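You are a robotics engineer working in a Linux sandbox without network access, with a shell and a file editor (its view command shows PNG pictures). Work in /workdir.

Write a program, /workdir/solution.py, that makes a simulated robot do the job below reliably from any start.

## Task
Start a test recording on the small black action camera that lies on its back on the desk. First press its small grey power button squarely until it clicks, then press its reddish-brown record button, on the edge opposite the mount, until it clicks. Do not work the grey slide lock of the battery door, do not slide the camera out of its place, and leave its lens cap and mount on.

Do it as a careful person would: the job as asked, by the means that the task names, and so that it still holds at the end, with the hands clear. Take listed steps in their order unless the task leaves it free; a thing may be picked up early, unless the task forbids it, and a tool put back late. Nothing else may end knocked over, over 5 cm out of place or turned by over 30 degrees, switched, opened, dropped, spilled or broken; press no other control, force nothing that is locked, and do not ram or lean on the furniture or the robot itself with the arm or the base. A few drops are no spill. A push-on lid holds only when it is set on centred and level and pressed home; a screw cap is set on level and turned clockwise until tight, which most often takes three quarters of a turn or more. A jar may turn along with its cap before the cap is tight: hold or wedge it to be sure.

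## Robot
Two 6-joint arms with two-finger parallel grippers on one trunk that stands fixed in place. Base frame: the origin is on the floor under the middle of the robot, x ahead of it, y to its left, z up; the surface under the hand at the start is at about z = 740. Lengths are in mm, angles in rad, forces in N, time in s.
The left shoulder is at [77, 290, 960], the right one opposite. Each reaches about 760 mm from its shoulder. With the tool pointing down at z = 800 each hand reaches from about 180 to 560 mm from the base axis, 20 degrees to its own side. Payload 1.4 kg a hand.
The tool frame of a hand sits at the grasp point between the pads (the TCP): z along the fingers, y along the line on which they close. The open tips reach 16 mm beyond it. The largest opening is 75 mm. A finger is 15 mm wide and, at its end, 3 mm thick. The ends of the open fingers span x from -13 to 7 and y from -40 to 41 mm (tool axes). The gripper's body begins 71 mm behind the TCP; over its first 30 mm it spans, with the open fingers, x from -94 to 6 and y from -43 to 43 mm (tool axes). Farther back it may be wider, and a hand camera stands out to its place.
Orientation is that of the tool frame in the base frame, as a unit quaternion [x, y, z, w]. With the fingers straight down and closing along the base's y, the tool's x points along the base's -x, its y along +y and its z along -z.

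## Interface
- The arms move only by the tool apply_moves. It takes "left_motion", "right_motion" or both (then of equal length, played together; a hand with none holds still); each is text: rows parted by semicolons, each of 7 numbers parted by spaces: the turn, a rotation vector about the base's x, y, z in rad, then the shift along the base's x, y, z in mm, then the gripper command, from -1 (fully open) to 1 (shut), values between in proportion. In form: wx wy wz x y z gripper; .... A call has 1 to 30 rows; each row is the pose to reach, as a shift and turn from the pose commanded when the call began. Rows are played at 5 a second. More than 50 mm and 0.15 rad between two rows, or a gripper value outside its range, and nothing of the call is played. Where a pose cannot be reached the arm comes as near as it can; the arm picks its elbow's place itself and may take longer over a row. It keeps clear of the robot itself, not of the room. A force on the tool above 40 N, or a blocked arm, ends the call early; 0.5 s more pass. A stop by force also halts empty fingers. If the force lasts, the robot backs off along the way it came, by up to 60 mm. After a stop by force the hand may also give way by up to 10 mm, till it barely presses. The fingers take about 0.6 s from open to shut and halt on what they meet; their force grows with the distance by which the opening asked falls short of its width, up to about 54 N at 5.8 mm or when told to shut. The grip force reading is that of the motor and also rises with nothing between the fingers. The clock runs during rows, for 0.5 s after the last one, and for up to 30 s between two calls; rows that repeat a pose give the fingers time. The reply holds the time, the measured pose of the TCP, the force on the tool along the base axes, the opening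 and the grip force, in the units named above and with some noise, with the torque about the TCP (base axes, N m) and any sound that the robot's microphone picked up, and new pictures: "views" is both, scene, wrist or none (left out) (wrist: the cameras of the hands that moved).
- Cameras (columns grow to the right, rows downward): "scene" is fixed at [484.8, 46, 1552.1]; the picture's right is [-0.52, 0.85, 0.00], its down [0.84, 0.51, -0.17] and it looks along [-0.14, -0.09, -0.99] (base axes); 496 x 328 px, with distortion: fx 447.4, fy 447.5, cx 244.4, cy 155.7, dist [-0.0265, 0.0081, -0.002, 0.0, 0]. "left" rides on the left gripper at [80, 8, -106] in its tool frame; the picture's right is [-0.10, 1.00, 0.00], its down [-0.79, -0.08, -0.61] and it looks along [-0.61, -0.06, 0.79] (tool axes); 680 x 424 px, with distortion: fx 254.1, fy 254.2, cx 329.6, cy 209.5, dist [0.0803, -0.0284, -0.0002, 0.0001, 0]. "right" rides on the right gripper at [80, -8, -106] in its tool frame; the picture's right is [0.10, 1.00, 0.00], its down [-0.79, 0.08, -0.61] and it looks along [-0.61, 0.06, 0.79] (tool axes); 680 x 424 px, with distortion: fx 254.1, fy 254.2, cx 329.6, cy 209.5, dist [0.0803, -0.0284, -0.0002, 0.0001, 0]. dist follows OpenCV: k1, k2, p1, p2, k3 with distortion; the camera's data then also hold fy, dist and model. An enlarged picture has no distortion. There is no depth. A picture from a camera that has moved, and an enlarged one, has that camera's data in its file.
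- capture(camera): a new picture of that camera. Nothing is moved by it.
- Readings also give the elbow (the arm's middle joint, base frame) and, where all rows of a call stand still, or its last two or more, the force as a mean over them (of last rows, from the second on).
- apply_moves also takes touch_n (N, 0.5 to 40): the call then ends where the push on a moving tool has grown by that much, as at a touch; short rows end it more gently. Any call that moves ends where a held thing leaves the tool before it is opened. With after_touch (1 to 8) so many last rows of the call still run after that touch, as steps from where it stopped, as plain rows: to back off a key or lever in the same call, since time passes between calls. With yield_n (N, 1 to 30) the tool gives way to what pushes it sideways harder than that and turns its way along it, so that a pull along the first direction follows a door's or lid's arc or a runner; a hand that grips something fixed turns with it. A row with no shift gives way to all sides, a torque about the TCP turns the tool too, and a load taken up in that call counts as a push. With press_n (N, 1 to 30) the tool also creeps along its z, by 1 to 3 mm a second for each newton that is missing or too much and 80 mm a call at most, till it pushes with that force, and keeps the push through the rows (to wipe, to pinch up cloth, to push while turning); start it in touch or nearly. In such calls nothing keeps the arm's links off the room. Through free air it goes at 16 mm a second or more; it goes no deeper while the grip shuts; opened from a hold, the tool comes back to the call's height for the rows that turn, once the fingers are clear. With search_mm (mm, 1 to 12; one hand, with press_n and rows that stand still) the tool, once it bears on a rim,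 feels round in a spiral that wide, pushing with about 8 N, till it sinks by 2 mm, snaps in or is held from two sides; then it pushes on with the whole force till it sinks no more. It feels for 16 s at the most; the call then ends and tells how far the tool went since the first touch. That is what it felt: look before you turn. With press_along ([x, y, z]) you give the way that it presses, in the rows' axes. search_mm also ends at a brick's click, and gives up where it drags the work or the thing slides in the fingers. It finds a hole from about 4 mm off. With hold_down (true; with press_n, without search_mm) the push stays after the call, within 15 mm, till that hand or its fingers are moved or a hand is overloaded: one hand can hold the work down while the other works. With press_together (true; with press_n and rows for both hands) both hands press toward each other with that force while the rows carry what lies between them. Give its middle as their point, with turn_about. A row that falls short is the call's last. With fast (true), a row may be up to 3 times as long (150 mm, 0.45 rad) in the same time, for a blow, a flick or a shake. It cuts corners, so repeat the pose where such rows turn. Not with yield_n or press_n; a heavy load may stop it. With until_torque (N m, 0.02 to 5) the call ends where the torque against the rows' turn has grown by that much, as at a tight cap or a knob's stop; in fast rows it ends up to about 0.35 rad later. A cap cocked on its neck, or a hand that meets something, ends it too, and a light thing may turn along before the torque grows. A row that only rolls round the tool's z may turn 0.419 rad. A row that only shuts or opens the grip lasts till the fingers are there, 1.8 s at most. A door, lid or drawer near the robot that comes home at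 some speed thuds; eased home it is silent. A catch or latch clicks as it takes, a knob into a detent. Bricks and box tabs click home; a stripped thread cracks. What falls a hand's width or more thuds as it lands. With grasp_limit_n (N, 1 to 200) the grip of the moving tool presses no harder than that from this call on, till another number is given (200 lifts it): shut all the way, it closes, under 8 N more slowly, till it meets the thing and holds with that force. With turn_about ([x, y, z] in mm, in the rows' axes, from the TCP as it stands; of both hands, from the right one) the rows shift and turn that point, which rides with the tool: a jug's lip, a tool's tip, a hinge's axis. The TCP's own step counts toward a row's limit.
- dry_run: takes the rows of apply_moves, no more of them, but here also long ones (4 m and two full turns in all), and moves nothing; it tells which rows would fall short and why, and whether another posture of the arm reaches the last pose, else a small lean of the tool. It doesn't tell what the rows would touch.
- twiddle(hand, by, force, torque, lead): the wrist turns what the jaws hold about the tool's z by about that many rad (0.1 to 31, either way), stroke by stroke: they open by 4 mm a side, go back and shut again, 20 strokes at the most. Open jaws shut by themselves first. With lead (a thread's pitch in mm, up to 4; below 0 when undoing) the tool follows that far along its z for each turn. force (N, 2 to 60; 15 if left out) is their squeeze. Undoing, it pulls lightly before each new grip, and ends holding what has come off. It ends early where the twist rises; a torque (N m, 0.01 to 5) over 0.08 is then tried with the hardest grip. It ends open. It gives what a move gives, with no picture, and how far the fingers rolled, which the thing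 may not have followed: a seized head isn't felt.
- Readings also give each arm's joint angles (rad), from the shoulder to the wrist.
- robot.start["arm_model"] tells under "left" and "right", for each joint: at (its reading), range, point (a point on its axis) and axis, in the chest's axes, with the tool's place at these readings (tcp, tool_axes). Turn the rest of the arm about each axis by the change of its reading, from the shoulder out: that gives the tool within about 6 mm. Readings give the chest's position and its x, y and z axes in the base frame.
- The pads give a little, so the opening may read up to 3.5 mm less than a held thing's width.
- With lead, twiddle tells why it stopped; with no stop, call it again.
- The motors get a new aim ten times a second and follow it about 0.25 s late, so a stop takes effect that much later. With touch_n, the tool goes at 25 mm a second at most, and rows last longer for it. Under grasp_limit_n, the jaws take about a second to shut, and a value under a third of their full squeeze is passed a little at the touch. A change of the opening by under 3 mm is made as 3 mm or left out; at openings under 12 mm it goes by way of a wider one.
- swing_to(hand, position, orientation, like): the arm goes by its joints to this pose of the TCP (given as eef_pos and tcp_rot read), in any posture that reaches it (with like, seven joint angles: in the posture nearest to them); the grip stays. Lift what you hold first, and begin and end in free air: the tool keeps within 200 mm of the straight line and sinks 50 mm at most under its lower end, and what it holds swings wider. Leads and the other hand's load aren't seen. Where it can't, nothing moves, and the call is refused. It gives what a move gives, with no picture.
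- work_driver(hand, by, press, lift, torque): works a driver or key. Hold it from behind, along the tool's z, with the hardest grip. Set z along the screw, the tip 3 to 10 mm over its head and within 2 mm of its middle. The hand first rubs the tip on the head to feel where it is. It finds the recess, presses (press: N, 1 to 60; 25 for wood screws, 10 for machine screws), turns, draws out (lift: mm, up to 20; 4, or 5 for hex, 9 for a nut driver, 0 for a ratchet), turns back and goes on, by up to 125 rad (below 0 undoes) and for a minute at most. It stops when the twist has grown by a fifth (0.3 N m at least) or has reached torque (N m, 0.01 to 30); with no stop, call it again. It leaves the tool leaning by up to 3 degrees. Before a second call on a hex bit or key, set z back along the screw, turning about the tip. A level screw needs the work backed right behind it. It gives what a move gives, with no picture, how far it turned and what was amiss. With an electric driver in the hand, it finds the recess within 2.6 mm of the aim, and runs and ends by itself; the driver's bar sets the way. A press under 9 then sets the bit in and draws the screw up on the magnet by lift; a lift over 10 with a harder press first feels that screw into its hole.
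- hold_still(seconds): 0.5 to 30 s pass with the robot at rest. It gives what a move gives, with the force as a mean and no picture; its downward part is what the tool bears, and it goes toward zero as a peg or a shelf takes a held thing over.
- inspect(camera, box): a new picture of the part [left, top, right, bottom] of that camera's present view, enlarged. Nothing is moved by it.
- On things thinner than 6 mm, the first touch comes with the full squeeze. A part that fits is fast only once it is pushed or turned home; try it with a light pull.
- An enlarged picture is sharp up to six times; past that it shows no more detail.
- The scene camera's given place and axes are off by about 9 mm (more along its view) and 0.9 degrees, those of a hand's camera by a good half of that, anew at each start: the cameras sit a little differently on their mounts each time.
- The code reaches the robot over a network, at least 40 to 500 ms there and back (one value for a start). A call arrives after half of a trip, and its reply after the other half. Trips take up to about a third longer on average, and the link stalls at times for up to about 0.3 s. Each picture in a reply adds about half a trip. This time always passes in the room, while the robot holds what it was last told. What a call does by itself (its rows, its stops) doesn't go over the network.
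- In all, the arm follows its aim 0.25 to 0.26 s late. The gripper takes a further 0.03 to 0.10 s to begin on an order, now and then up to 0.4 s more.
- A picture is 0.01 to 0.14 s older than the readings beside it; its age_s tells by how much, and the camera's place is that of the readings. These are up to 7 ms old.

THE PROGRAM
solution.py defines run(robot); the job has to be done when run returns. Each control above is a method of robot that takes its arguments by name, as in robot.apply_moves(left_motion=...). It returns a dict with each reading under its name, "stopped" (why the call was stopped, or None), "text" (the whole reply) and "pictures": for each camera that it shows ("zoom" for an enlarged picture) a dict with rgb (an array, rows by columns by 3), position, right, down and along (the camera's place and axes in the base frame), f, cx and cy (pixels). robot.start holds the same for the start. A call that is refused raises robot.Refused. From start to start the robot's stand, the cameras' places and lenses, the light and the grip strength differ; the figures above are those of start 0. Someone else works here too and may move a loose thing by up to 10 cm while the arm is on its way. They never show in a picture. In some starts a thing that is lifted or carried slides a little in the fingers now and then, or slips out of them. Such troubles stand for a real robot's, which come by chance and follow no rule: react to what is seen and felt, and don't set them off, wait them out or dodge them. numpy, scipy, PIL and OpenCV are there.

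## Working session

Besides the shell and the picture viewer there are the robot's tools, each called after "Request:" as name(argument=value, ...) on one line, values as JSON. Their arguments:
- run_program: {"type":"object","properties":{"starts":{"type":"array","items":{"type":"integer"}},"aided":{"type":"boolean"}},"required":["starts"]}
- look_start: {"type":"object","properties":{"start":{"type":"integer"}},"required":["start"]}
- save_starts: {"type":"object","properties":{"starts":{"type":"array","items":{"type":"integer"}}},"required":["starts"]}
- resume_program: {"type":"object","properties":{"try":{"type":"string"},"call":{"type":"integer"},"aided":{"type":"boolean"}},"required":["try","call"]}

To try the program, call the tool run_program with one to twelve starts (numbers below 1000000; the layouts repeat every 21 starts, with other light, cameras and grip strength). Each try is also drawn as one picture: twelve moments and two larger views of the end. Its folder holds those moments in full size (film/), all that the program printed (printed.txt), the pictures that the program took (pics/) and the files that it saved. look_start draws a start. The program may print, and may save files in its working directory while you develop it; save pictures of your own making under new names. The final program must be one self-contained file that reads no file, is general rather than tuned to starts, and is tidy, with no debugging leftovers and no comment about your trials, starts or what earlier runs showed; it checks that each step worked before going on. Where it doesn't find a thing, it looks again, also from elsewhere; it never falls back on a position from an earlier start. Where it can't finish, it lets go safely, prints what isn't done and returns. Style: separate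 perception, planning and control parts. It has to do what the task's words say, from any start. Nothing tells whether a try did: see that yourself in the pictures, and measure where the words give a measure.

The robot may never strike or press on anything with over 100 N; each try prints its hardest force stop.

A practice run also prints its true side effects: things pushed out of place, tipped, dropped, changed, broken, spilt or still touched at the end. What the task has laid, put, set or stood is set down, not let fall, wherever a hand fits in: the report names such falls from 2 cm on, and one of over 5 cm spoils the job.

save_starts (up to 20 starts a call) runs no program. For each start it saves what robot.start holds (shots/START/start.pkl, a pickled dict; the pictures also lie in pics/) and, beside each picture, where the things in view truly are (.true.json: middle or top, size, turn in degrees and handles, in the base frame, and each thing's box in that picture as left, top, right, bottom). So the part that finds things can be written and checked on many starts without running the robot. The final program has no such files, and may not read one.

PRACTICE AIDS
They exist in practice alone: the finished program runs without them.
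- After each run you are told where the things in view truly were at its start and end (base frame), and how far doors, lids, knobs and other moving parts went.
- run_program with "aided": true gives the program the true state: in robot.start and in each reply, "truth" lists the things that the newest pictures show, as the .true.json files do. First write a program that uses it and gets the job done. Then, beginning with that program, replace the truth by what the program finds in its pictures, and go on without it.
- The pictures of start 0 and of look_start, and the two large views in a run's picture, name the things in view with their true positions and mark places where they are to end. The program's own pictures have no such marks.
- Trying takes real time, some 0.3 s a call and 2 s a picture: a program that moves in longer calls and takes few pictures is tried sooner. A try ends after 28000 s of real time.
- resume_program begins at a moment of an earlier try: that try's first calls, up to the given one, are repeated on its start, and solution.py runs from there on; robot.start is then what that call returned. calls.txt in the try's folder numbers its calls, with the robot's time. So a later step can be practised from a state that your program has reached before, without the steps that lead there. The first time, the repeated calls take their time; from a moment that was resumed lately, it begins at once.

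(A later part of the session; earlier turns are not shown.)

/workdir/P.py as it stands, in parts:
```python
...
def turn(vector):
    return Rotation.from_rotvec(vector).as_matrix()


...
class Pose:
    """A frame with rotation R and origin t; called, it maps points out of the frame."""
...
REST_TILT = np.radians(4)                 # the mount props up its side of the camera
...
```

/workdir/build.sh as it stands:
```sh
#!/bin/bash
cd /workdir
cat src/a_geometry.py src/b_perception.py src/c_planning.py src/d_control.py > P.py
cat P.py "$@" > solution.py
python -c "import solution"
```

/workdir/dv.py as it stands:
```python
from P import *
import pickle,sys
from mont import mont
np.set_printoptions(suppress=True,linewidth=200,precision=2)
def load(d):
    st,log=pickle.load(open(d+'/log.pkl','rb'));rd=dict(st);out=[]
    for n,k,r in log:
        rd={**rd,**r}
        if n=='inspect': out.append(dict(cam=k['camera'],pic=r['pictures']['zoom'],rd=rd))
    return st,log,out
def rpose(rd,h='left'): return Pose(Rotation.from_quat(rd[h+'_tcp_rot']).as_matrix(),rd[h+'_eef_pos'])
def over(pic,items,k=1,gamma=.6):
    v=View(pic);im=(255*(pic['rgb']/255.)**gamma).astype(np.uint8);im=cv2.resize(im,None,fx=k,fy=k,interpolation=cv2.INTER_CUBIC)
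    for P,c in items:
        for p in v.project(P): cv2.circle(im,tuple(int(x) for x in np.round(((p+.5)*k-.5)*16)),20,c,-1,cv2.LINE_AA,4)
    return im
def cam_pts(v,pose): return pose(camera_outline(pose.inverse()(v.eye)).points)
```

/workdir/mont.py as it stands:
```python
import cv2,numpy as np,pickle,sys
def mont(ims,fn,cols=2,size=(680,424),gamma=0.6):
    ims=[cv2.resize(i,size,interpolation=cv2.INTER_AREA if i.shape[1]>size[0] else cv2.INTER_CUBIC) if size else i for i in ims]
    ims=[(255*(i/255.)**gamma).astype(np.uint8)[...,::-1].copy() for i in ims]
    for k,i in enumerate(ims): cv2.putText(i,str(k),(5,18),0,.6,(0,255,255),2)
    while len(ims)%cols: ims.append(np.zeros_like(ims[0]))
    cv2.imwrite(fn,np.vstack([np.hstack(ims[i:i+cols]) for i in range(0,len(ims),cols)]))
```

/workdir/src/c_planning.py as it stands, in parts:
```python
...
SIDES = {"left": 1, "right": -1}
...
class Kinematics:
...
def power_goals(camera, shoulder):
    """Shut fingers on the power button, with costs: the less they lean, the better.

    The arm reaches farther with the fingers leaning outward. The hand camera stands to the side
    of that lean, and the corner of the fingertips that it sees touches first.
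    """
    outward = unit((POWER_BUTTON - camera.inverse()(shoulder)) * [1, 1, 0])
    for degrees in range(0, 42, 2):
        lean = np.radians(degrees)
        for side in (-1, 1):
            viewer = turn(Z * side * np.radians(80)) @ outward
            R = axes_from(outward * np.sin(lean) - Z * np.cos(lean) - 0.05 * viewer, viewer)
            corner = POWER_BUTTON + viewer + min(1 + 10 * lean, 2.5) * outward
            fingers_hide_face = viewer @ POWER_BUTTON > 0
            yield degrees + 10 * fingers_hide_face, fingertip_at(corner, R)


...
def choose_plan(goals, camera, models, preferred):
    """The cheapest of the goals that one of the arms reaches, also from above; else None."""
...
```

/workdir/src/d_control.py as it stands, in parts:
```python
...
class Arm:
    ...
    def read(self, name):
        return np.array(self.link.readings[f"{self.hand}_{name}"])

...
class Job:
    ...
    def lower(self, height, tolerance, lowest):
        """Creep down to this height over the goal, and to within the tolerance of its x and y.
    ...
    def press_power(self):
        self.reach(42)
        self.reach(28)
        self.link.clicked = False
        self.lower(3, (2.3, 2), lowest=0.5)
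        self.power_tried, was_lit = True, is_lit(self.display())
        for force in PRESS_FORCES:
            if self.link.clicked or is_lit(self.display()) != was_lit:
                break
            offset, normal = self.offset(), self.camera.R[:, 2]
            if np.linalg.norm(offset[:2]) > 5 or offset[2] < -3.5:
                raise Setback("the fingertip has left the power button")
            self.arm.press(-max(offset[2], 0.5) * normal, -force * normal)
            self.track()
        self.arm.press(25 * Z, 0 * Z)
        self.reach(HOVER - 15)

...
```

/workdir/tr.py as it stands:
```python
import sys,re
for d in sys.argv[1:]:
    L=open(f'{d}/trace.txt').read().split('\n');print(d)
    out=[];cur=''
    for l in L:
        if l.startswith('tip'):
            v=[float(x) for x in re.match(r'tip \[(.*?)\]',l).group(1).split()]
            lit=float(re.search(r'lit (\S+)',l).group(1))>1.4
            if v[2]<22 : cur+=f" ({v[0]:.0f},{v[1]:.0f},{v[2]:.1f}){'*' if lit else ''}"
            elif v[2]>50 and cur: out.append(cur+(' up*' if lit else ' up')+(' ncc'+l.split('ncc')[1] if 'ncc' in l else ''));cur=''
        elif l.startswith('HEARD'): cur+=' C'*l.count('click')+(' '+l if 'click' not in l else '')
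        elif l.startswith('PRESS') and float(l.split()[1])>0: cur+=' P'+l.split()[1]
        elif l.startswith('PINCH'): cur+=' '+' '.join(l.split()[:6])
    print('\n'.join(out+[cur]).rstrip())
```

Request:
run_program(starts=[3,1,5,9], aided=true)

```text
start 3: the program ran to its end; ended at 249 s after 246 calls; force stops 0; side effects: none; picture: runs/017_start3/film.png
truly, at the start (base frame, mm): camera power button middle [520.0, 42.0, 768.0], slid to -0.0 (shut 0.0, open 1.0); camera record button middle [515.0, 9.0, 752.0], slid to -0.0 (shut 0.0, open 1.0); fitted adhesive base middle [502.0, 88.0, 758.0], turned -6.0 degrees; mount buckle middle [503.0, 81.0, 757.0], turned to 0.0 degrees (shut 0.0, open 50.0); black lens cap middle [483.0, 26.0, 771.0], turned -3.0 degrees; tilting camera mount middle [501.0, 66.0, 756.0], turned -3.0 degrees; action camera middle [499.0, 34.0, 757.0], turned -3.0 degrees; mount thumb screw middle [524.0, 68.0, 757.0], turned to 0.0 degrees (shut 0.0, open 180.0); camera battery door middle [533.0, 31.0, 754.0], turned to 0.2 degrees (shut 0.0, open 90.0); black storage case zip middle [570.0, -245.0, 767.0], slid to 0.0 (shut 104.0, open 0.0); blue storage case zip middle [635.0, 107.0, 766.0], slid to 104.0 (shut 104.0, open 0.0); housing buckle middle [645.0, -131.0, 757.0], turned to 0.0 degrees (shut 0.0, open -50.0); parcel scale tare button middle [584.0, 365.0, 759.0], slid to -0.0 (shut 0.0, open 2.0); housing thumb screw middle [650.0, -105.0, 757.0], turned to 0.0 degrees (shut 0.0, open 180.0); black storage case middle [643.0, -284.0, 758.0], turned -80.0 degrees; blue storage case lid middle [704.0, 154.0, 799.0], turned to -0.0 degrees (shut 0.0, open 180.0)
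truly, at the end (base frame, mm): camera power button middle [518.0, 42.0, 768.0], slid to -0.0 (shut 0.0, open 1.0); camera record button middle [513.0, 9.0, 752.0], slid to -0.0 (shut 0.0, open 1.0); black storage case zip middle [570.0, -245.0, 767.0], slid to 0.0 (shut 104.0, open 0.0); parcel scale tare button middle [584.0, 365.0, 759.0], slid to -0.0 (shut 0.0, open 2.0); fitted adhesive base middle [500.0, 88.0, 758.0], turned -6.0 degrees; mount buckle middle [501.0, 81.0, 757.0], turned to 0.2 degrees (shut 0.0, open 50.0); tilting camera mount middle [499.0, 66.0, 756.0], turned -3.0 degrees; black lens cap middle [481.0, 26.0, 771.0], turned -3.0 degrees; mount thumb screw middle [522.0, 68.0, 757.0], turned to 0.0 degrees (shut 0.0, open 180.0); action camera middle [497.0, 34.0, 757.0], turned -3.0 degrees; battery door slide lock middle [531.0, 41.0, 766.0], slid to -0.0 (shut 0.0, open 5.0); black storage case middle [643.0, -284.0, 758.0], turned -80.0 degrees; camera battery door middle [531.0, 31.0, 754.0], turned to 0.2 degrees (shut 0.0, open 90.0); steel pin middle [651.0, -322.0, 747.0], turned -70.0 degrees; blue storage case zip middle [635.0, 107.0, 766.0], slid to 104.0 (shut 104.0, open 0.0); contents leaflet middle [664.0, -227.0, 740.0], its own corners [[612.0, -189.0, 740.0], [611.0, -263.0, 740.0], [716.0, -264.0, 740.0], [717.0, -190.0, 741.0]], 100% lying open
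truly, parts that move: camera power button slides from 0 (shut) to 1 (open) mm: -0 at the start, -0 to 1.2 on the way, -0 at the end; camera record button slides from 0 (shut) to 1 (open) mm: -0 at the start, -0 to -0 on the way, -0 at the end; mount buckle turns from 0 (shut) to 50 (open) degrees: 0 at the start, 0 to 0.2 on the way, 0.2 at the end; mount thumb screw turns from 0 (shut) to 180 (open) degrees: 0 at the start, 0 to 0 on the way, 0 at the end; camera battery door turns from 0 (shut) to 90 (open) degrees: 0.2 at the start, 0.2 to 0.2 on the way, 0.2 at the end; black storage case zip slides from 104 (shut) to 0 (open) mm: 0 at the start, 0 to 0 on the way, 0 at the end; blue storage case zip slides from 104 (shut) to 0 (open) mm: 104 at the start, 104 to 104 on the way, 104 at the end; housing buckle turns from 0 (shut) to -50 (open) degrees: 0 at the start, 0 to 0 on the way, 0 at the end
the fingers did not get to their place
power +++++++++++++

start 1: the program ran to its end; ended at 325 s after 265 calls; force stops 0; side effects: none; picture: runs/017_start1/film.png
truly, at the start (base frame, mm): camera power button middle [570.0, 92.0, 768.0], slid to -0.0 (shut 0.0, open 1.0); camera record button middle [565.0, 59.0, 752.0], slid to -0.0 (shut 0.0, open 1.0); black lens cap middle [533.0, 76.0, 771.0], turned -3.0 degrees; fitted adhesive base middle [552.0, 138.0, 758.0], turned -6.0 degrees; mount buckle middle [553.0, 131.0, 757.0], turned to 0.0 degrees (shut 0.0, open 50.0); tilting camera mount middle [551.0, 116.0, 756.0], turned -3.0 degrees; action camera middle [549.0, 84.0, 757.0], turned -3.0 degrees; mount thumb screw middle [574.0, 118.0, 757.0], turned to 0.0 degrees (shut 0.0, open 180.0); blue storage case zip middle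 [685.0, 157.0, 766.0], slid to 104.0 (shut 104.0, open 0.0); black storage case zip middle [620.0, -195.0, 767.0], slid to 0.0 (shut 104.0, open 0.0); parcel scale tare button middle [634.0, 415.0, 759.0], slid to -0.0 (shut 0.0, open 2.0); blue storage case lid middle [754.0, 204.0, 799.0], turned to -0.0 degrees (shut 0.0, open 180.0); blue storage case middle [753.0, 204.0, 758.0], turned -94.0 degrees; housing buckle middle [695.0, -81.0, 757.0], turned to 0.0 degrees (shut 0.0, open -50.0); housing thumb screw middle [700.0, -55.0, 757.0], turned to 0.0 degrees (shut 0.0, open 180.0); housing latch middle [731.0, -19.0, 754.0], turned to -0.0 degrees (shut 0.0, open 80.0)
truly, at the end (base frame, mm): camera power button middle [569.0, 92.0, 768.0], slid to -0.0 (shut 0.0, open 1.0); camera record button middle [563.0, 59.0, 752.0], slid to -0.0 (shut 0.0, open 1.0); fitted adhesive base middle [551.0, 138.0, 758.0], turned -7.0 degrees; mount buckle middle [552.0, 131.0, 757.0], turned to 0.2 degrees (shut 0.0, open 50.0); black lens cap middle [532.0, 76.0, 771.0], turned -4.0 degrees; tilting camera mount middle [550.0, 116.0, 756.0], turned -4.0 degrees; action camera middle [548.0, 84.0, 757.0], turned -4.0 degrees; mount thumb screw middle [573.0, 118.0, 757.0], turned to 0.0 degrees (shut 0.0, open 180.0); black storage case zip middle [620.0, -195.0, 767.0], slid to 0.0 (shut 104.0, open 0.0); battery door slide lock middle [582.0, 91.0, 766.0], slid to -0.0 (shut 0.0, open 5.0); parcel scale tare button middle [634.0, 415.0, 759.0], slid to -0.0 (shut 0.0, open 2.0); camera battery door middle [582.0, 81.0, 754.0], turned to 0.2 degrees (shut 0.0, open 90.0)
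truly, parts that move: camera power button slides from 0 (shut) to 1 (open) mm: -0 at the start, -0 to 1.2 on the way, -0 at the end; camera record button slides from 0 (shut) to 1 (open) mm: -0 at the start, -0 to -0 on the way, -0 at the end; mount buckle turns from 0 (shut) to 50 (open) degrees: 0 at the start, 0 to 0.2 on the way, 0.2 at the end; mount thumb screw turns from 0 (shut) to 180 (open) degrees: 0 at the start, 0 to 0 on the way, 0 at the end; blue storage case zip slides from 104 (shut) to 0 (open) mm: 104 at the start, 104 to 104 on the way, 104 at the end; black storage case zip slides from 104 (shut) to 0 (open) mm: 0 at the start, 0 to 0 on the way, 0 at the end; parcel scale tare button slides from 0 (shut) to 2 (open) mm: -0 at the start, -0 to -0 on the way, -0 at the end; blue storage case lid turns from 0 (shut) to 180 (open) degrees: -0 at the start, -0 to -0 on the way, -0 at the end
power ++++++++++++++

start 5: the program ran to its end; ended at 243 s after 263 calls; force stops 0; side effects: none; picture: runs/017_start5/film.png
truly, at the start (base frame, mm): black storage case zip middle [620.0, -245.0, 767.0], slid to 0.0 (shut 104.0, open 0.0); black lens cap middle [533.0, 26.0, 771.0], turned -3.0 degrees; fitted adhesive base middle [552.0, 88.0, 758.0], turned -6.0 degrees; mount buckle middle [553.0, 81.0, 757.0], turned to 0.0 degrees (shut 0.0, open 50.0); tilting camera mount middle [551.0, 66.0, 756.0], turned -3.0 degrees; action camera middle [549.0, 34.0, 757.0], turned -3.0 degrees; mount thumb screw middle [574.0, 68.0, 757.0], turned to 0.0 degrees (shut 0.0, open 180.0); housing buckle middle [695.0, -131.0, 757.0], turned to 0.0 degrees (shut 0.0, open -50.0); black storage case middle [693.0, -284.0, 758.0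], turned -80.0 degrees; housing thumb screw middle [700.0, -105.0, 757.0], turned to 0.0 degrees (shut 0.0, open 180.0); contents leaflet middle [714.0, -227.0, 740.0], its own corners [[662.0, -189.0, 740.0], [661.0, -263.0, 740.0], [766.0, -264.0, 740.0], [767.0, -190.0, 741.0]], 100% lying open; steel pin middle [701.0, -322.0, 747.0], turned -70.0 degrees; grey lens cloth middle [728.0, -122.0, 741.0], its own corners [[678.0, -53.0, 741.0], [672.0, -186.0, 743.0], [777.0, -191.0, 742.0], [784.0, -57.0, 741.0]], 100% lying open; clear cloth sleeve middle [728.0, -117.0, 741.0]; blue storage case zip middle [685.0, 107.0, 766.0], slid to 104.0 (shut 104.0, open 0.0); clear dive housing middle [732.0, -112.0, 764.0], turned -78.0 degrees
truly, at the end (base frame, mm): camera power button middle [569.0, 41.0, 768.0], slid to -0.0 (shut 0.0, open 1.0); camera record button middle [563.0, 8.0, 752.0], slid to -0.0 (shut 0.0, open 1.0); black storage case zip middle [620.0, -245.0, 767.0], slid to 0.0 (shut 104.0, open 0.0); fitted adhesive base middle [550.0, 87.0, 758.0], turned -7.0 degrees; mount buckle middle [552.0, 80.0, 757.0], turned to 0.4 degrees (shut 0.0, open 50.0); parcel scale tare button middle [634.0, 365.0, 759.0], slid to -0.0 (shut 0.0, open 2.0); tilting camera mount middle [549.0, 65.0, 756.0], turned -4.0 degrees; black lens cap middle [531.0, 25.0, 771.0], turned -4.0 degrees; mount thumb screw middle [572.0, 67.0, 756.0], turned to 0.0 degrees (shut 0.0, open 180.0); action camera middle [547.0, 33.0, 757.0], turned -4.0 degrees; battery door slide lock middle [581.0, 40.0, 766.0], slid to -0.0 (shut 0.0, open 5.0); camera battery door middle [581.0, 31.0, 754.0], turned to 0.2 degrees (shut 0.0, open 90.0)
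truly, parts that move: black storage case zip slides from 104 (shut) to 0 (open) mm: 0 at the start, 0 to 0 on the way, 0 at the end; mount buckle turns from 0 (shut) to 50 (open) degrees: 0 at the start, 0 to 0.4 on the way, 0.4 at the end; mount thumb screw turns from 0 (shut) to 180 (open) degrees: 0 at the start, 0 to 0 on the way, 0 at the end; housing buckle turns from 0 (shut) to -50 (open) degrees: 0 at the start, 0 to 0 on the way, 0 at the end; housing thumb screw turns from 0 (shut) to 180 (open) degrees: 0 at the start, 0 to 0 on the way, 0 at the end; blue storage case zip slides from 104 (shut) to 0 (open) mm: 104 at the start, 104 to 104 on the way, 104 at the end; parcel scale tare button slides from 0 (shut) to 2 (open) mm: -0 at the start, -0 to -0 on the way, -0 at the end; camera power button slides from 0 (shut) to 1 (open) mm: -0 at the start, -0 to 1.2 on the way, -0 at the end
power ++++++++++++++

start 9: the program ran to its end; ended at 250 s after 260 calls; force stops 0; side effects: none; picture: runs/017_start9/film.png
truly, at the start (base frame, mm): fitted adhesive base middle [502.0, 88.0, 758.0], turned -6.0 degrees; mount buckle middle [503.0, 81.0, 757.0], turned to 0.0 degrees (shut 0.0, open 50.0); black lens cap middle [483.0, 26.0, 771.0], turned -3.0 degrees; tilting camera mount middle [501.0, 66.0, 756.0], turned -3.0 degrees; action camera middle [499.0, 34.0, 757.0], turned -3.0 degrees; mount thumb screw middle [524.0, 68.0, 757.0], turned to 0.0 degrees (shut 0.0, open 180.0); blue storage case zip middle [635.0, 107.0, 766.0], slid to 104.0 (shut 104.0, open 0.0); parcel scale tare button middle [584.0, 365.0, 759.0], slid to -0.0 (shut 0.0, open 2.0); black storage case zip middle [570.0, -245.0, 767.0], slid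 to 0.0 (shut 104.0, open 0.0); blue storage case lid middle [704.0, 154.0, 799.0], turned to -0.0 degrees (shut 0.0, open 180.0); blue storage case middle [703.0, 154.0, 758.0], turned -94.0 degrees; housing buckle middle [645.0, -131.0, 757.0], turned to 0.0 degrees (shut 0.0, open -50.0); housing thumb screw middle [650.0, -105.0, 757.0], turned to 0.0 degrees (shut 0.0, open 180.0); black storage case middle [643.0, -284.0, 758.0], turned -80.0 degrees; contents leaflet middle [664.0, -227.0, 740.0], its own corners [[612.0, -189.0, 740.0], [611.0, -263.0, 740.0], [716.0, -264.0, 740.0], [717.0, -190.0, 740.0]], 100% lying open; clear dive housing middle [682.0, -112.0, 764.0], turned -78.0 degrees
truly, at the end (base frame, mm): camera power button middle [518.0, 43.0, 768.0], slid to -0.0 (shut 0.0, open 1.0); camera record button middle [512.0, 9.0, 752.0], slid to -0.0 (shut 0.0, open 1.0); black storage case zip middle [570.0, -245.0, 767.0], slid to 0.0 (shut 104.0, open 0.0); fitted adhesive base middle [499.0, 88.0, 758.0], turned -6.0 degrees; parcel scale tare button middle [584.0, 365.0, 759.0], slid to -0.0 (shut 0.0, open 2.0); mount buckle middle [501.0, 82.0, 757.0], turned to 0.1 degrees (shut 0.0, open 50.0); tilting camera mount middle [498.0, 67.0, 756.0], turned -3.0 degrees; black lens cap middle [481.0, 26.0, 771.0], turned -3.0 degrees; mount thumb screw middle [521.0, 68.0, 757.0], turned to 0.0 degrees (shut 0.0, open 180.0); action camera middle [497.0, 34.0, 757.0], turned -3.0 degrees; battery door slide lock middle [530.0, 42.0, 766.0], slid to -0.0 (shut 0.0, open 5.0); black storage case middle [643.0, -284.0, 758.0], turned -80.0 degrees; camera battery door middle [531.0, 32.0, 754.0], turned to 0.2 degrees (shut 0.0, open 90.0);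 steel pin middle [651.0, -322.0, 747.0], turned -70.0 degrees; blue storage case zip middle [635.0, 107.0, 766.0], slid to 104.0 (shut 104.0, open 0.0); contents leaflet middle [664.0, -227.0, 740.0], its own corners [[612.0, -189.0, 740.0], [611.0, -263.0, 740.0], [716.0, -264.0, 740.0], [717.0, -190.0, 740.0]], 100% lying open
truly, parts that move: mount buckle turns from 0 (shut) to 50 (open) degrees: 0 at the start, 0 to 0.1 on the way, 0.1 at the end; mount thumb screw turns from 0 (shut) to 180 (open) degrees: 0 at the start, 0 to 0 on the way, 0 at the end; blue storage case zip slides from 104 (shut) to 0 (open) mm: 104 at the start, 104 to 104 on the way, 104 at the end; parcel scale tare button slides from 0 (shut) to 2 (open) mm: -0 at the start, -0 to -0 on the way, -0 at the end; black storage case zip slides from 104 (shut) to 0 (open) mm: 0 at the start, 0 to 0 on the way, 0 at the end; blue storage case lid turns from 0 (shut) to 180 (open) degrees: -0 at the start, -0 to -0 on the way, -0 at the end; housing buckle turns from 0 (shut) to -50 (open) degrees: 0 at the start, 0 to 0 on the way, 0 at the end; housing thumb screw turns from 0 (shut) to 180 (open) degrees: 0 at the start, 0 to 0 on the way, 0 at the end
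the fingers did not get to their place
the fingers did not get to their place
the fingers did not get to their place
power +++++++++++
```

```bash
cd /workdir && python tr.py runs/017_*
```

```text
runs/017_start1
 (1,0,18.1) (0,0,9.4) (1,0,5.3) (-0,0,2.4) C P5.5 (-1,1,-1.2)* up*
 (-1,-1,15.1)* (-1,-0,7.9)* (1,-0,4.3)* (1,0,3.0)* C P5.5 (-0,1,-0.9) up
 (2,-1,19.2) (1,-0,13.6) (1,-0,10.7) (1,0,5.2) (1,0,4.4) (-1,0,0.6) C P5.5 (-1,1,-0.9)* up*
 (0,-0,16.9)* (-1,1,7.2)* (-1,1,2.8)* C P5.5 (-2,1,-1.0) up
 (0,-2,16.5) (3,-1,12.1) (-1,0,7.0) (0,-0,2.4) C P5.5 (-0,-0,-1.1)* up*
 (-1,-2,14.9)* (1,0,9.2)* (1,-0,5.2)* (-1,-0,1.1)* C P5.5 (-1,-0,-0.6) up
 (-2,-1,12.4) (-0,0,6.9) (-0,0,0.7) C P5.5 (-1,-0,-0.9)* up*
 (-1,-1,15.7)* (1,-0,10.9)* (1,-0,9.0)* (2,-0,7.0)* (-2,0,1.7)* (0,-0,1.5)* C P5.5 (-0,-0,-0.9) up
 (-1,-1,16.0) (0,-2,11.7) (1,-1,7.3) (2,0,6.2) (-1,1,0.3) C P5.5 (-1,1,-0.8)* up*
 (-1,-1,15.6)* (0,-1,10.3)* (-0,0,6.2)* (1,0,5.5)* (1,0,3.4)* C P5.5 (0,0,-1.0) up
 (-1,-1,14.6) (2,-1,12.4) (1,-0,9.7) (0,-0,4.9) (1,-1,5.1) (-1,1,2.0) C P5.5 (-2,2,-0.8)* up*
 (0,-1,17.0)* (-1,-1,10.0)* (1,0,7.9)* (0,0,2.1)* C P5.5 (-0,1,-1.1) up
 (-2,-1,14.5) (-0,-0,8.2) (3,-1,7.7) (-0,0,1.5) C P5.5 (-1,0,-1.2)* up*
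 (-1,-1,14.2)* (1,-0,11.1)* (0,-0,5.1)* (0,0,3.4)* C P5.5 (-1,0,-0.9) up
runs/017_start3
 (-1,2,12.2) (2,-0,10.7) (2,-0,9.6) (-1,0,1.9) C P5.5 (-2,1,-1.4)* up*
 (-1,-1,14.8)* (-1,0,9.8)* (2,-1,8.0)* (1,1,3.4)* C P5.5 (-1,2,-1.4) up
 (-0,-1,13.4) (2,-0,10.1) (1,-1,7.2) (-1,-0,1.2) C P5.5 (-1,1,-1.4)* up*
 (-2,-1,15.3)* (-2,-1,8.9)* (1,1,1.7)* C P5.5 (1,1,-1.1) up
 (-2,-1,14.2) (0,0,9.6) (2,-0,6.0) (0,1,2.7) C P5.5 (-1,1,-1.4)* up*
 (-2,-2,13.7)* (2,-2,11.9)* (-2,2,4.2)* (1,1,2.3)* C P5.5 (0,1,-1.3) up
 (-1,-0,14.5) (1,-2,11.0) (1,1,6.0) (2,0,5.0) (-1,0,1.7) C P5.5 (-1,1,-1.4)* up*
 (-0,-1,17.3)* (1,-1,12.1)* (2,-1,10.1)* (1,0,5.0)* (2,0,4.0)* (-2,1,-0.1)* up*
 (-1,-0,13.5)* (0,0,8.4)* (-1,0,3.9)* C P5.5 (-2,1,-1.3) up
 (-1,-0,13.9) (-1,-0,8.7) (-0,-1,4.7) (1,0,4.0) C P5.5 (0,2,-1.2)* up*
 (-2,-1,15.1)* (-1,-1,9.1)* (0,1,3.0)* C P5.5 (-0,1,-1.0) up
 (0,-1,16.3) (-0,-0,8.2) (1,0,1.7) C P5.5 (0,1,-1.3)* up*
 (-1,-1,14.2)* (-1,-1,8.2)* (0,-0,1.6)* C P5.5 (-0,-0,-1.2) up
 (-2,-0,14.8) (0,-1,9.3) (2,-1,6.2) (-1,0,0.1) C P5.5 (-1,0,-1.3)* up*
runs/017_start5
 (-1,-0,15.9) (-0,-1,8.6) (1,-0,5.1) (-1,1,0.5) C P5.5 (-1,0,-1.3)* up*
 (-1,-2,14.3)* (0,-0,10.5)* (2,-0,8.0)* (0,-0,4.0)* C P5.5 (-1,1,-1.3) up
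 (-2,-1,14.9) (-1,-1,8.7) (0,-0,3.7) C P5.5 (-0,0,-1.6)* up*
 (-1,-1,13.7)* (0,-2,9.0)* (0,-2,5.2)* (-1,1,1.0)* C P5.5 (-2,1,-1.4) up
 (-1,-1,14.2) (1,-2,10.7) (-1,-2,6.1) (1,1,0.7) C P5.5 (1,1,-1.5)* up*
 (1,-1,17.3)* (-0,-1,9.1)* (1,-2,7.9)* (2,-1,4.9)* (-1,1,0.7)* C P5.5 (-2,1,-1.3) up
 (-1,-1,14.1) (2,-2,10.7) (-1,1,4.4) (1,-1,4.0) C P5.5 (-0,0,-1.3)* up*
 (-1,-1,15.8)* (2,-2,13.8)* (0,-1,10.9)* (-1,-1,6.2)* (1,1,5.0)* (1,1,1.4)* C P5.5 (0,0,-1.3) up
 (1,-1,17.4) (3,-3,13.9) (-2,-0,5.8) (2,-1,3.9) (-0,0,2.0) C P5.5 (-1,0,-1.4)* up*
 (-1,-1,15.9)* (-0,-2,10.1)* (1,-1,7.0)* (-1,-0,4.3)* (-2,0,0.5)* (0,-0,0.1)* C P5.5 (1,-0,-1.3) up
 (0,-2,16.6) (1,-2,12.6) (-1,0,6.1) (0,0,1.7) C P5.5 (-0,1,-1.0)* up*
 (-0,-1,16.0)* (-2,-1,9.4)* (0,-2,5.0)* (1,1,4.1)* C P5.5 (-1,2,-1.3) up
 (-0,-2,15.4) (1,-3,10.1) (-0,-2,3.5) (-0,0,1.4) C P5.5 (-1,1,-1.3)* up*
 (-1,-1,15.8)* (0,-1,10.1)* (0,-2,6.0)* (0,-1,4.2)* C P5.5 (-2,-0,-1.5) up
runs/017_start9
 (-0,-1,19.1) (2,-0,14.6) (0,0,9.2) (1,-0,7.3) (1,-0,4.4) (-2,0,0.3) up
 (-1,-2,18.6) (-2,-1,10.0) (1,0,5.0) (1,0,3.7) C P5.5 (-2,1,-1.6)* up*
 (-1,-0,17.9)* (-1,-1,12.0)* (-1,-1,6.2)* (-0,-1,4.3)* (0,0,2.1)* C P5.5 (-1,0,-1.7) up
 (-2,-0,13.2) (-0,-1,10.1) (1,-1,6.3) (-0,-1,2.9) C P5.5 (-1,0,-1.6)* up*
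 (-2,1,16.1)* (1,-1,12.2)* (-1,-0,5.2)* (-1,-0,2.6)* C P5.5 (-1,-0,-1.4) up
 (-1,-0,16.5) (1,-1,10.9) (-1,-0,6.6) (-2,1,1.3) (0,0,1.1) C P5.5 (-0,0,-1.4)* up*
 (-2,-1,16.3)* (-0,-1,12.1)* (1,-1,9.2)* (-3,2,2.2)* (1,-0,1.5)* C P5.5 (-0,-0,-1.4) up
 (-2,-0,17.7) (-1,-1,11.4) (2,-0,10.0) (-2,1,3.8) (-2,0,-0.2) up
 (-1,-1,17.4) (0,-1,10.3) (-0,-1,5.3) (-0,1,0.6) C P5.5 (-0,1,-1.5)* up*
 (-2,0,14.6)* (-1,-1,10.6)* (1,-0,7.7)* (-0,0,3.3)* C P5.5 (-2,1,-1.5) up
 (-2,-1,14.7) (0,-2,12.2) (2,-1,8.4) (-2,1,2.8) (0,-0,0.4) C P5.5 (0,0,-1.3)* up*
 (-2,-1,14.0)* (-0,-2,10.4)* (-0,-0,4.6)* (-2,1,0.0)* up*
 (-0,-1,14.9)* (1,-1,10.8)* (2,0,9.2)* (0,1,4.8)* (1,0,1.7)* C P5.5 (-0,1,-1.3) up
 (-3,0,14.7) (1,-1,11.1) (0,0,5.9) (0,-0,3.1) C P5.5 (-1,0,-1.6)* up*
```

```bash
cd /workdir && python - <<'E'
p='src/d_control.py'; s=open(p).read()
s=s.replace("self.lower(3, (1.5, 1.5), lowest=0.5)","self.lower(3, (2.3, 2), lowest=0.5)")
open(p,'w').write(s)
p='src/c_planning.py'; s=open(p).read()
s=s.replace("viewer + min(10 * lean, 1.5) * outward","viewer + min(1 + 10 * lean, 2.5) * outward")
open(p,'w').write(s)
E
./build.sh; cat > pl.py <<'E'
from dv import *
st=pickle.load(open('shots/3/start.pkl','rb'))
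ch=Pose(np.transpose(st["chest axes"]), st["chest position"])
M={h:Kinematics(st['arm_model'][h],ch) for h in SIDES}
for yaw in (-3,-30,25):
  print('yaw',yaw)
  for x in (400,450,500,550,600,650):
    row=''
    for y in (-70,-20,34,84,134,184):
        cam=Pose(turn(Z*np.radians(yaw))@turn(X*REST_TILT),[x,y,766])
        a=choose_plan(power_goals,cam,M,None); b=choose_plan(record_goals,cam,M,a and a.hand)
        f=lambda p:'  --' if p is None else '%s%2.0f%s'%(p.hand[0],np.degrees(np.arccos(-p.goal.R[2,2])),'<' if p.goal.R[0,0]<0 else '>')
        row+=f' {f(a)} {f(b)} |'
    print(x,row)
E
python pl.py
```

```text
yaw -3
400  l 6< l20< | l 3< l20< | l 3< l20< | l 3< l20< | l 3< l20< | l 3< l20< |
450  r 3> r20< | l 6< l20< | l 3< l20< | l 3< l20< | l 3< l20< | l 3< l20< |
500  r 3> r20< | l16< r20< | l 8< l22< | l 4< l20< | l 3< l20< | l 3< l20< |
550  r12> r22< | l24< r28< | l18< l32< | l14< l26< | l10< l20< | l 6> l20< |
600  r22> r34< | l34< r38< | l28< l42< | l24< l36< | l20< l30< | l16> l28< |
650  r32> r44< | r38>   -- | l38<   -- | l34< l46< | l30< l42< | l28> l38< |
yaw -30
400  r 3< r20< | l 3< l20< | l 3> l20< | l 3> l20< | l 3> l20< | l 3> l20< |
450  r 3< r20< | r 3< r20< | l 3> l20< | l 3> l20< | l 3> l20< | l 3> l20< |
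500  r 3< r20< | r 4< r20< | l 8> l20< | l 3> l20< | l 3> l20< | l 3> l20< |
550  r10< r22< | r14< r32< | l18> l28< | l12> l22< | l 8> l20< | l 4> l20< |
600  r20< r38< | r24< l42< | l26> l36< | l22> l32< | l18> l28< | l16> l26< |
650  r30<   -- | r34<   -- | l38> l46< | l32> l42< | l28> l38< | l26> l36< |
yaw 25
400  r 3> r20< | l 3< l20< | l 3< l20< | l 3< l20< | l 3< l20< | l 3< l20< |
450  r 3> r20< | r 3> r20< | l 3< l20< | l 3< l20< | l 3< l20< | l 3< l20< |
500  r 4> r20< | r10> r20< | l 8< l28< | l 3< l20< | l 3< l20< | l 3< l20< |
550  r14> r24< | r18> r28< | l18< r34< | l14< l32< | l10< l26< | l 6< l20< |
600  r24> r34< | r28> r38< | l28< r44< | l24< l46< | l20< l38< | l16< l32< |
650  r34> r44< | r38> r48< | l38<   -- | l34<   -- | l30<   -- | l28< l46< |
```

View /workdir/start0/pics/000_scene.png

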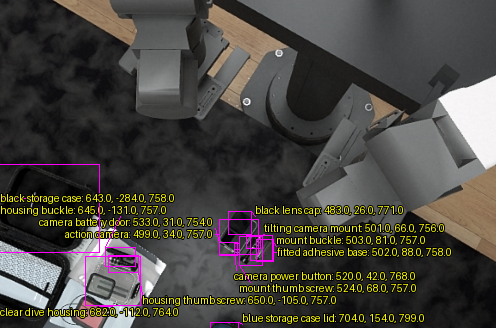

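```bash
cd /workdir && ./build.sh src/z_dev.py
```

```text
(no output)
```

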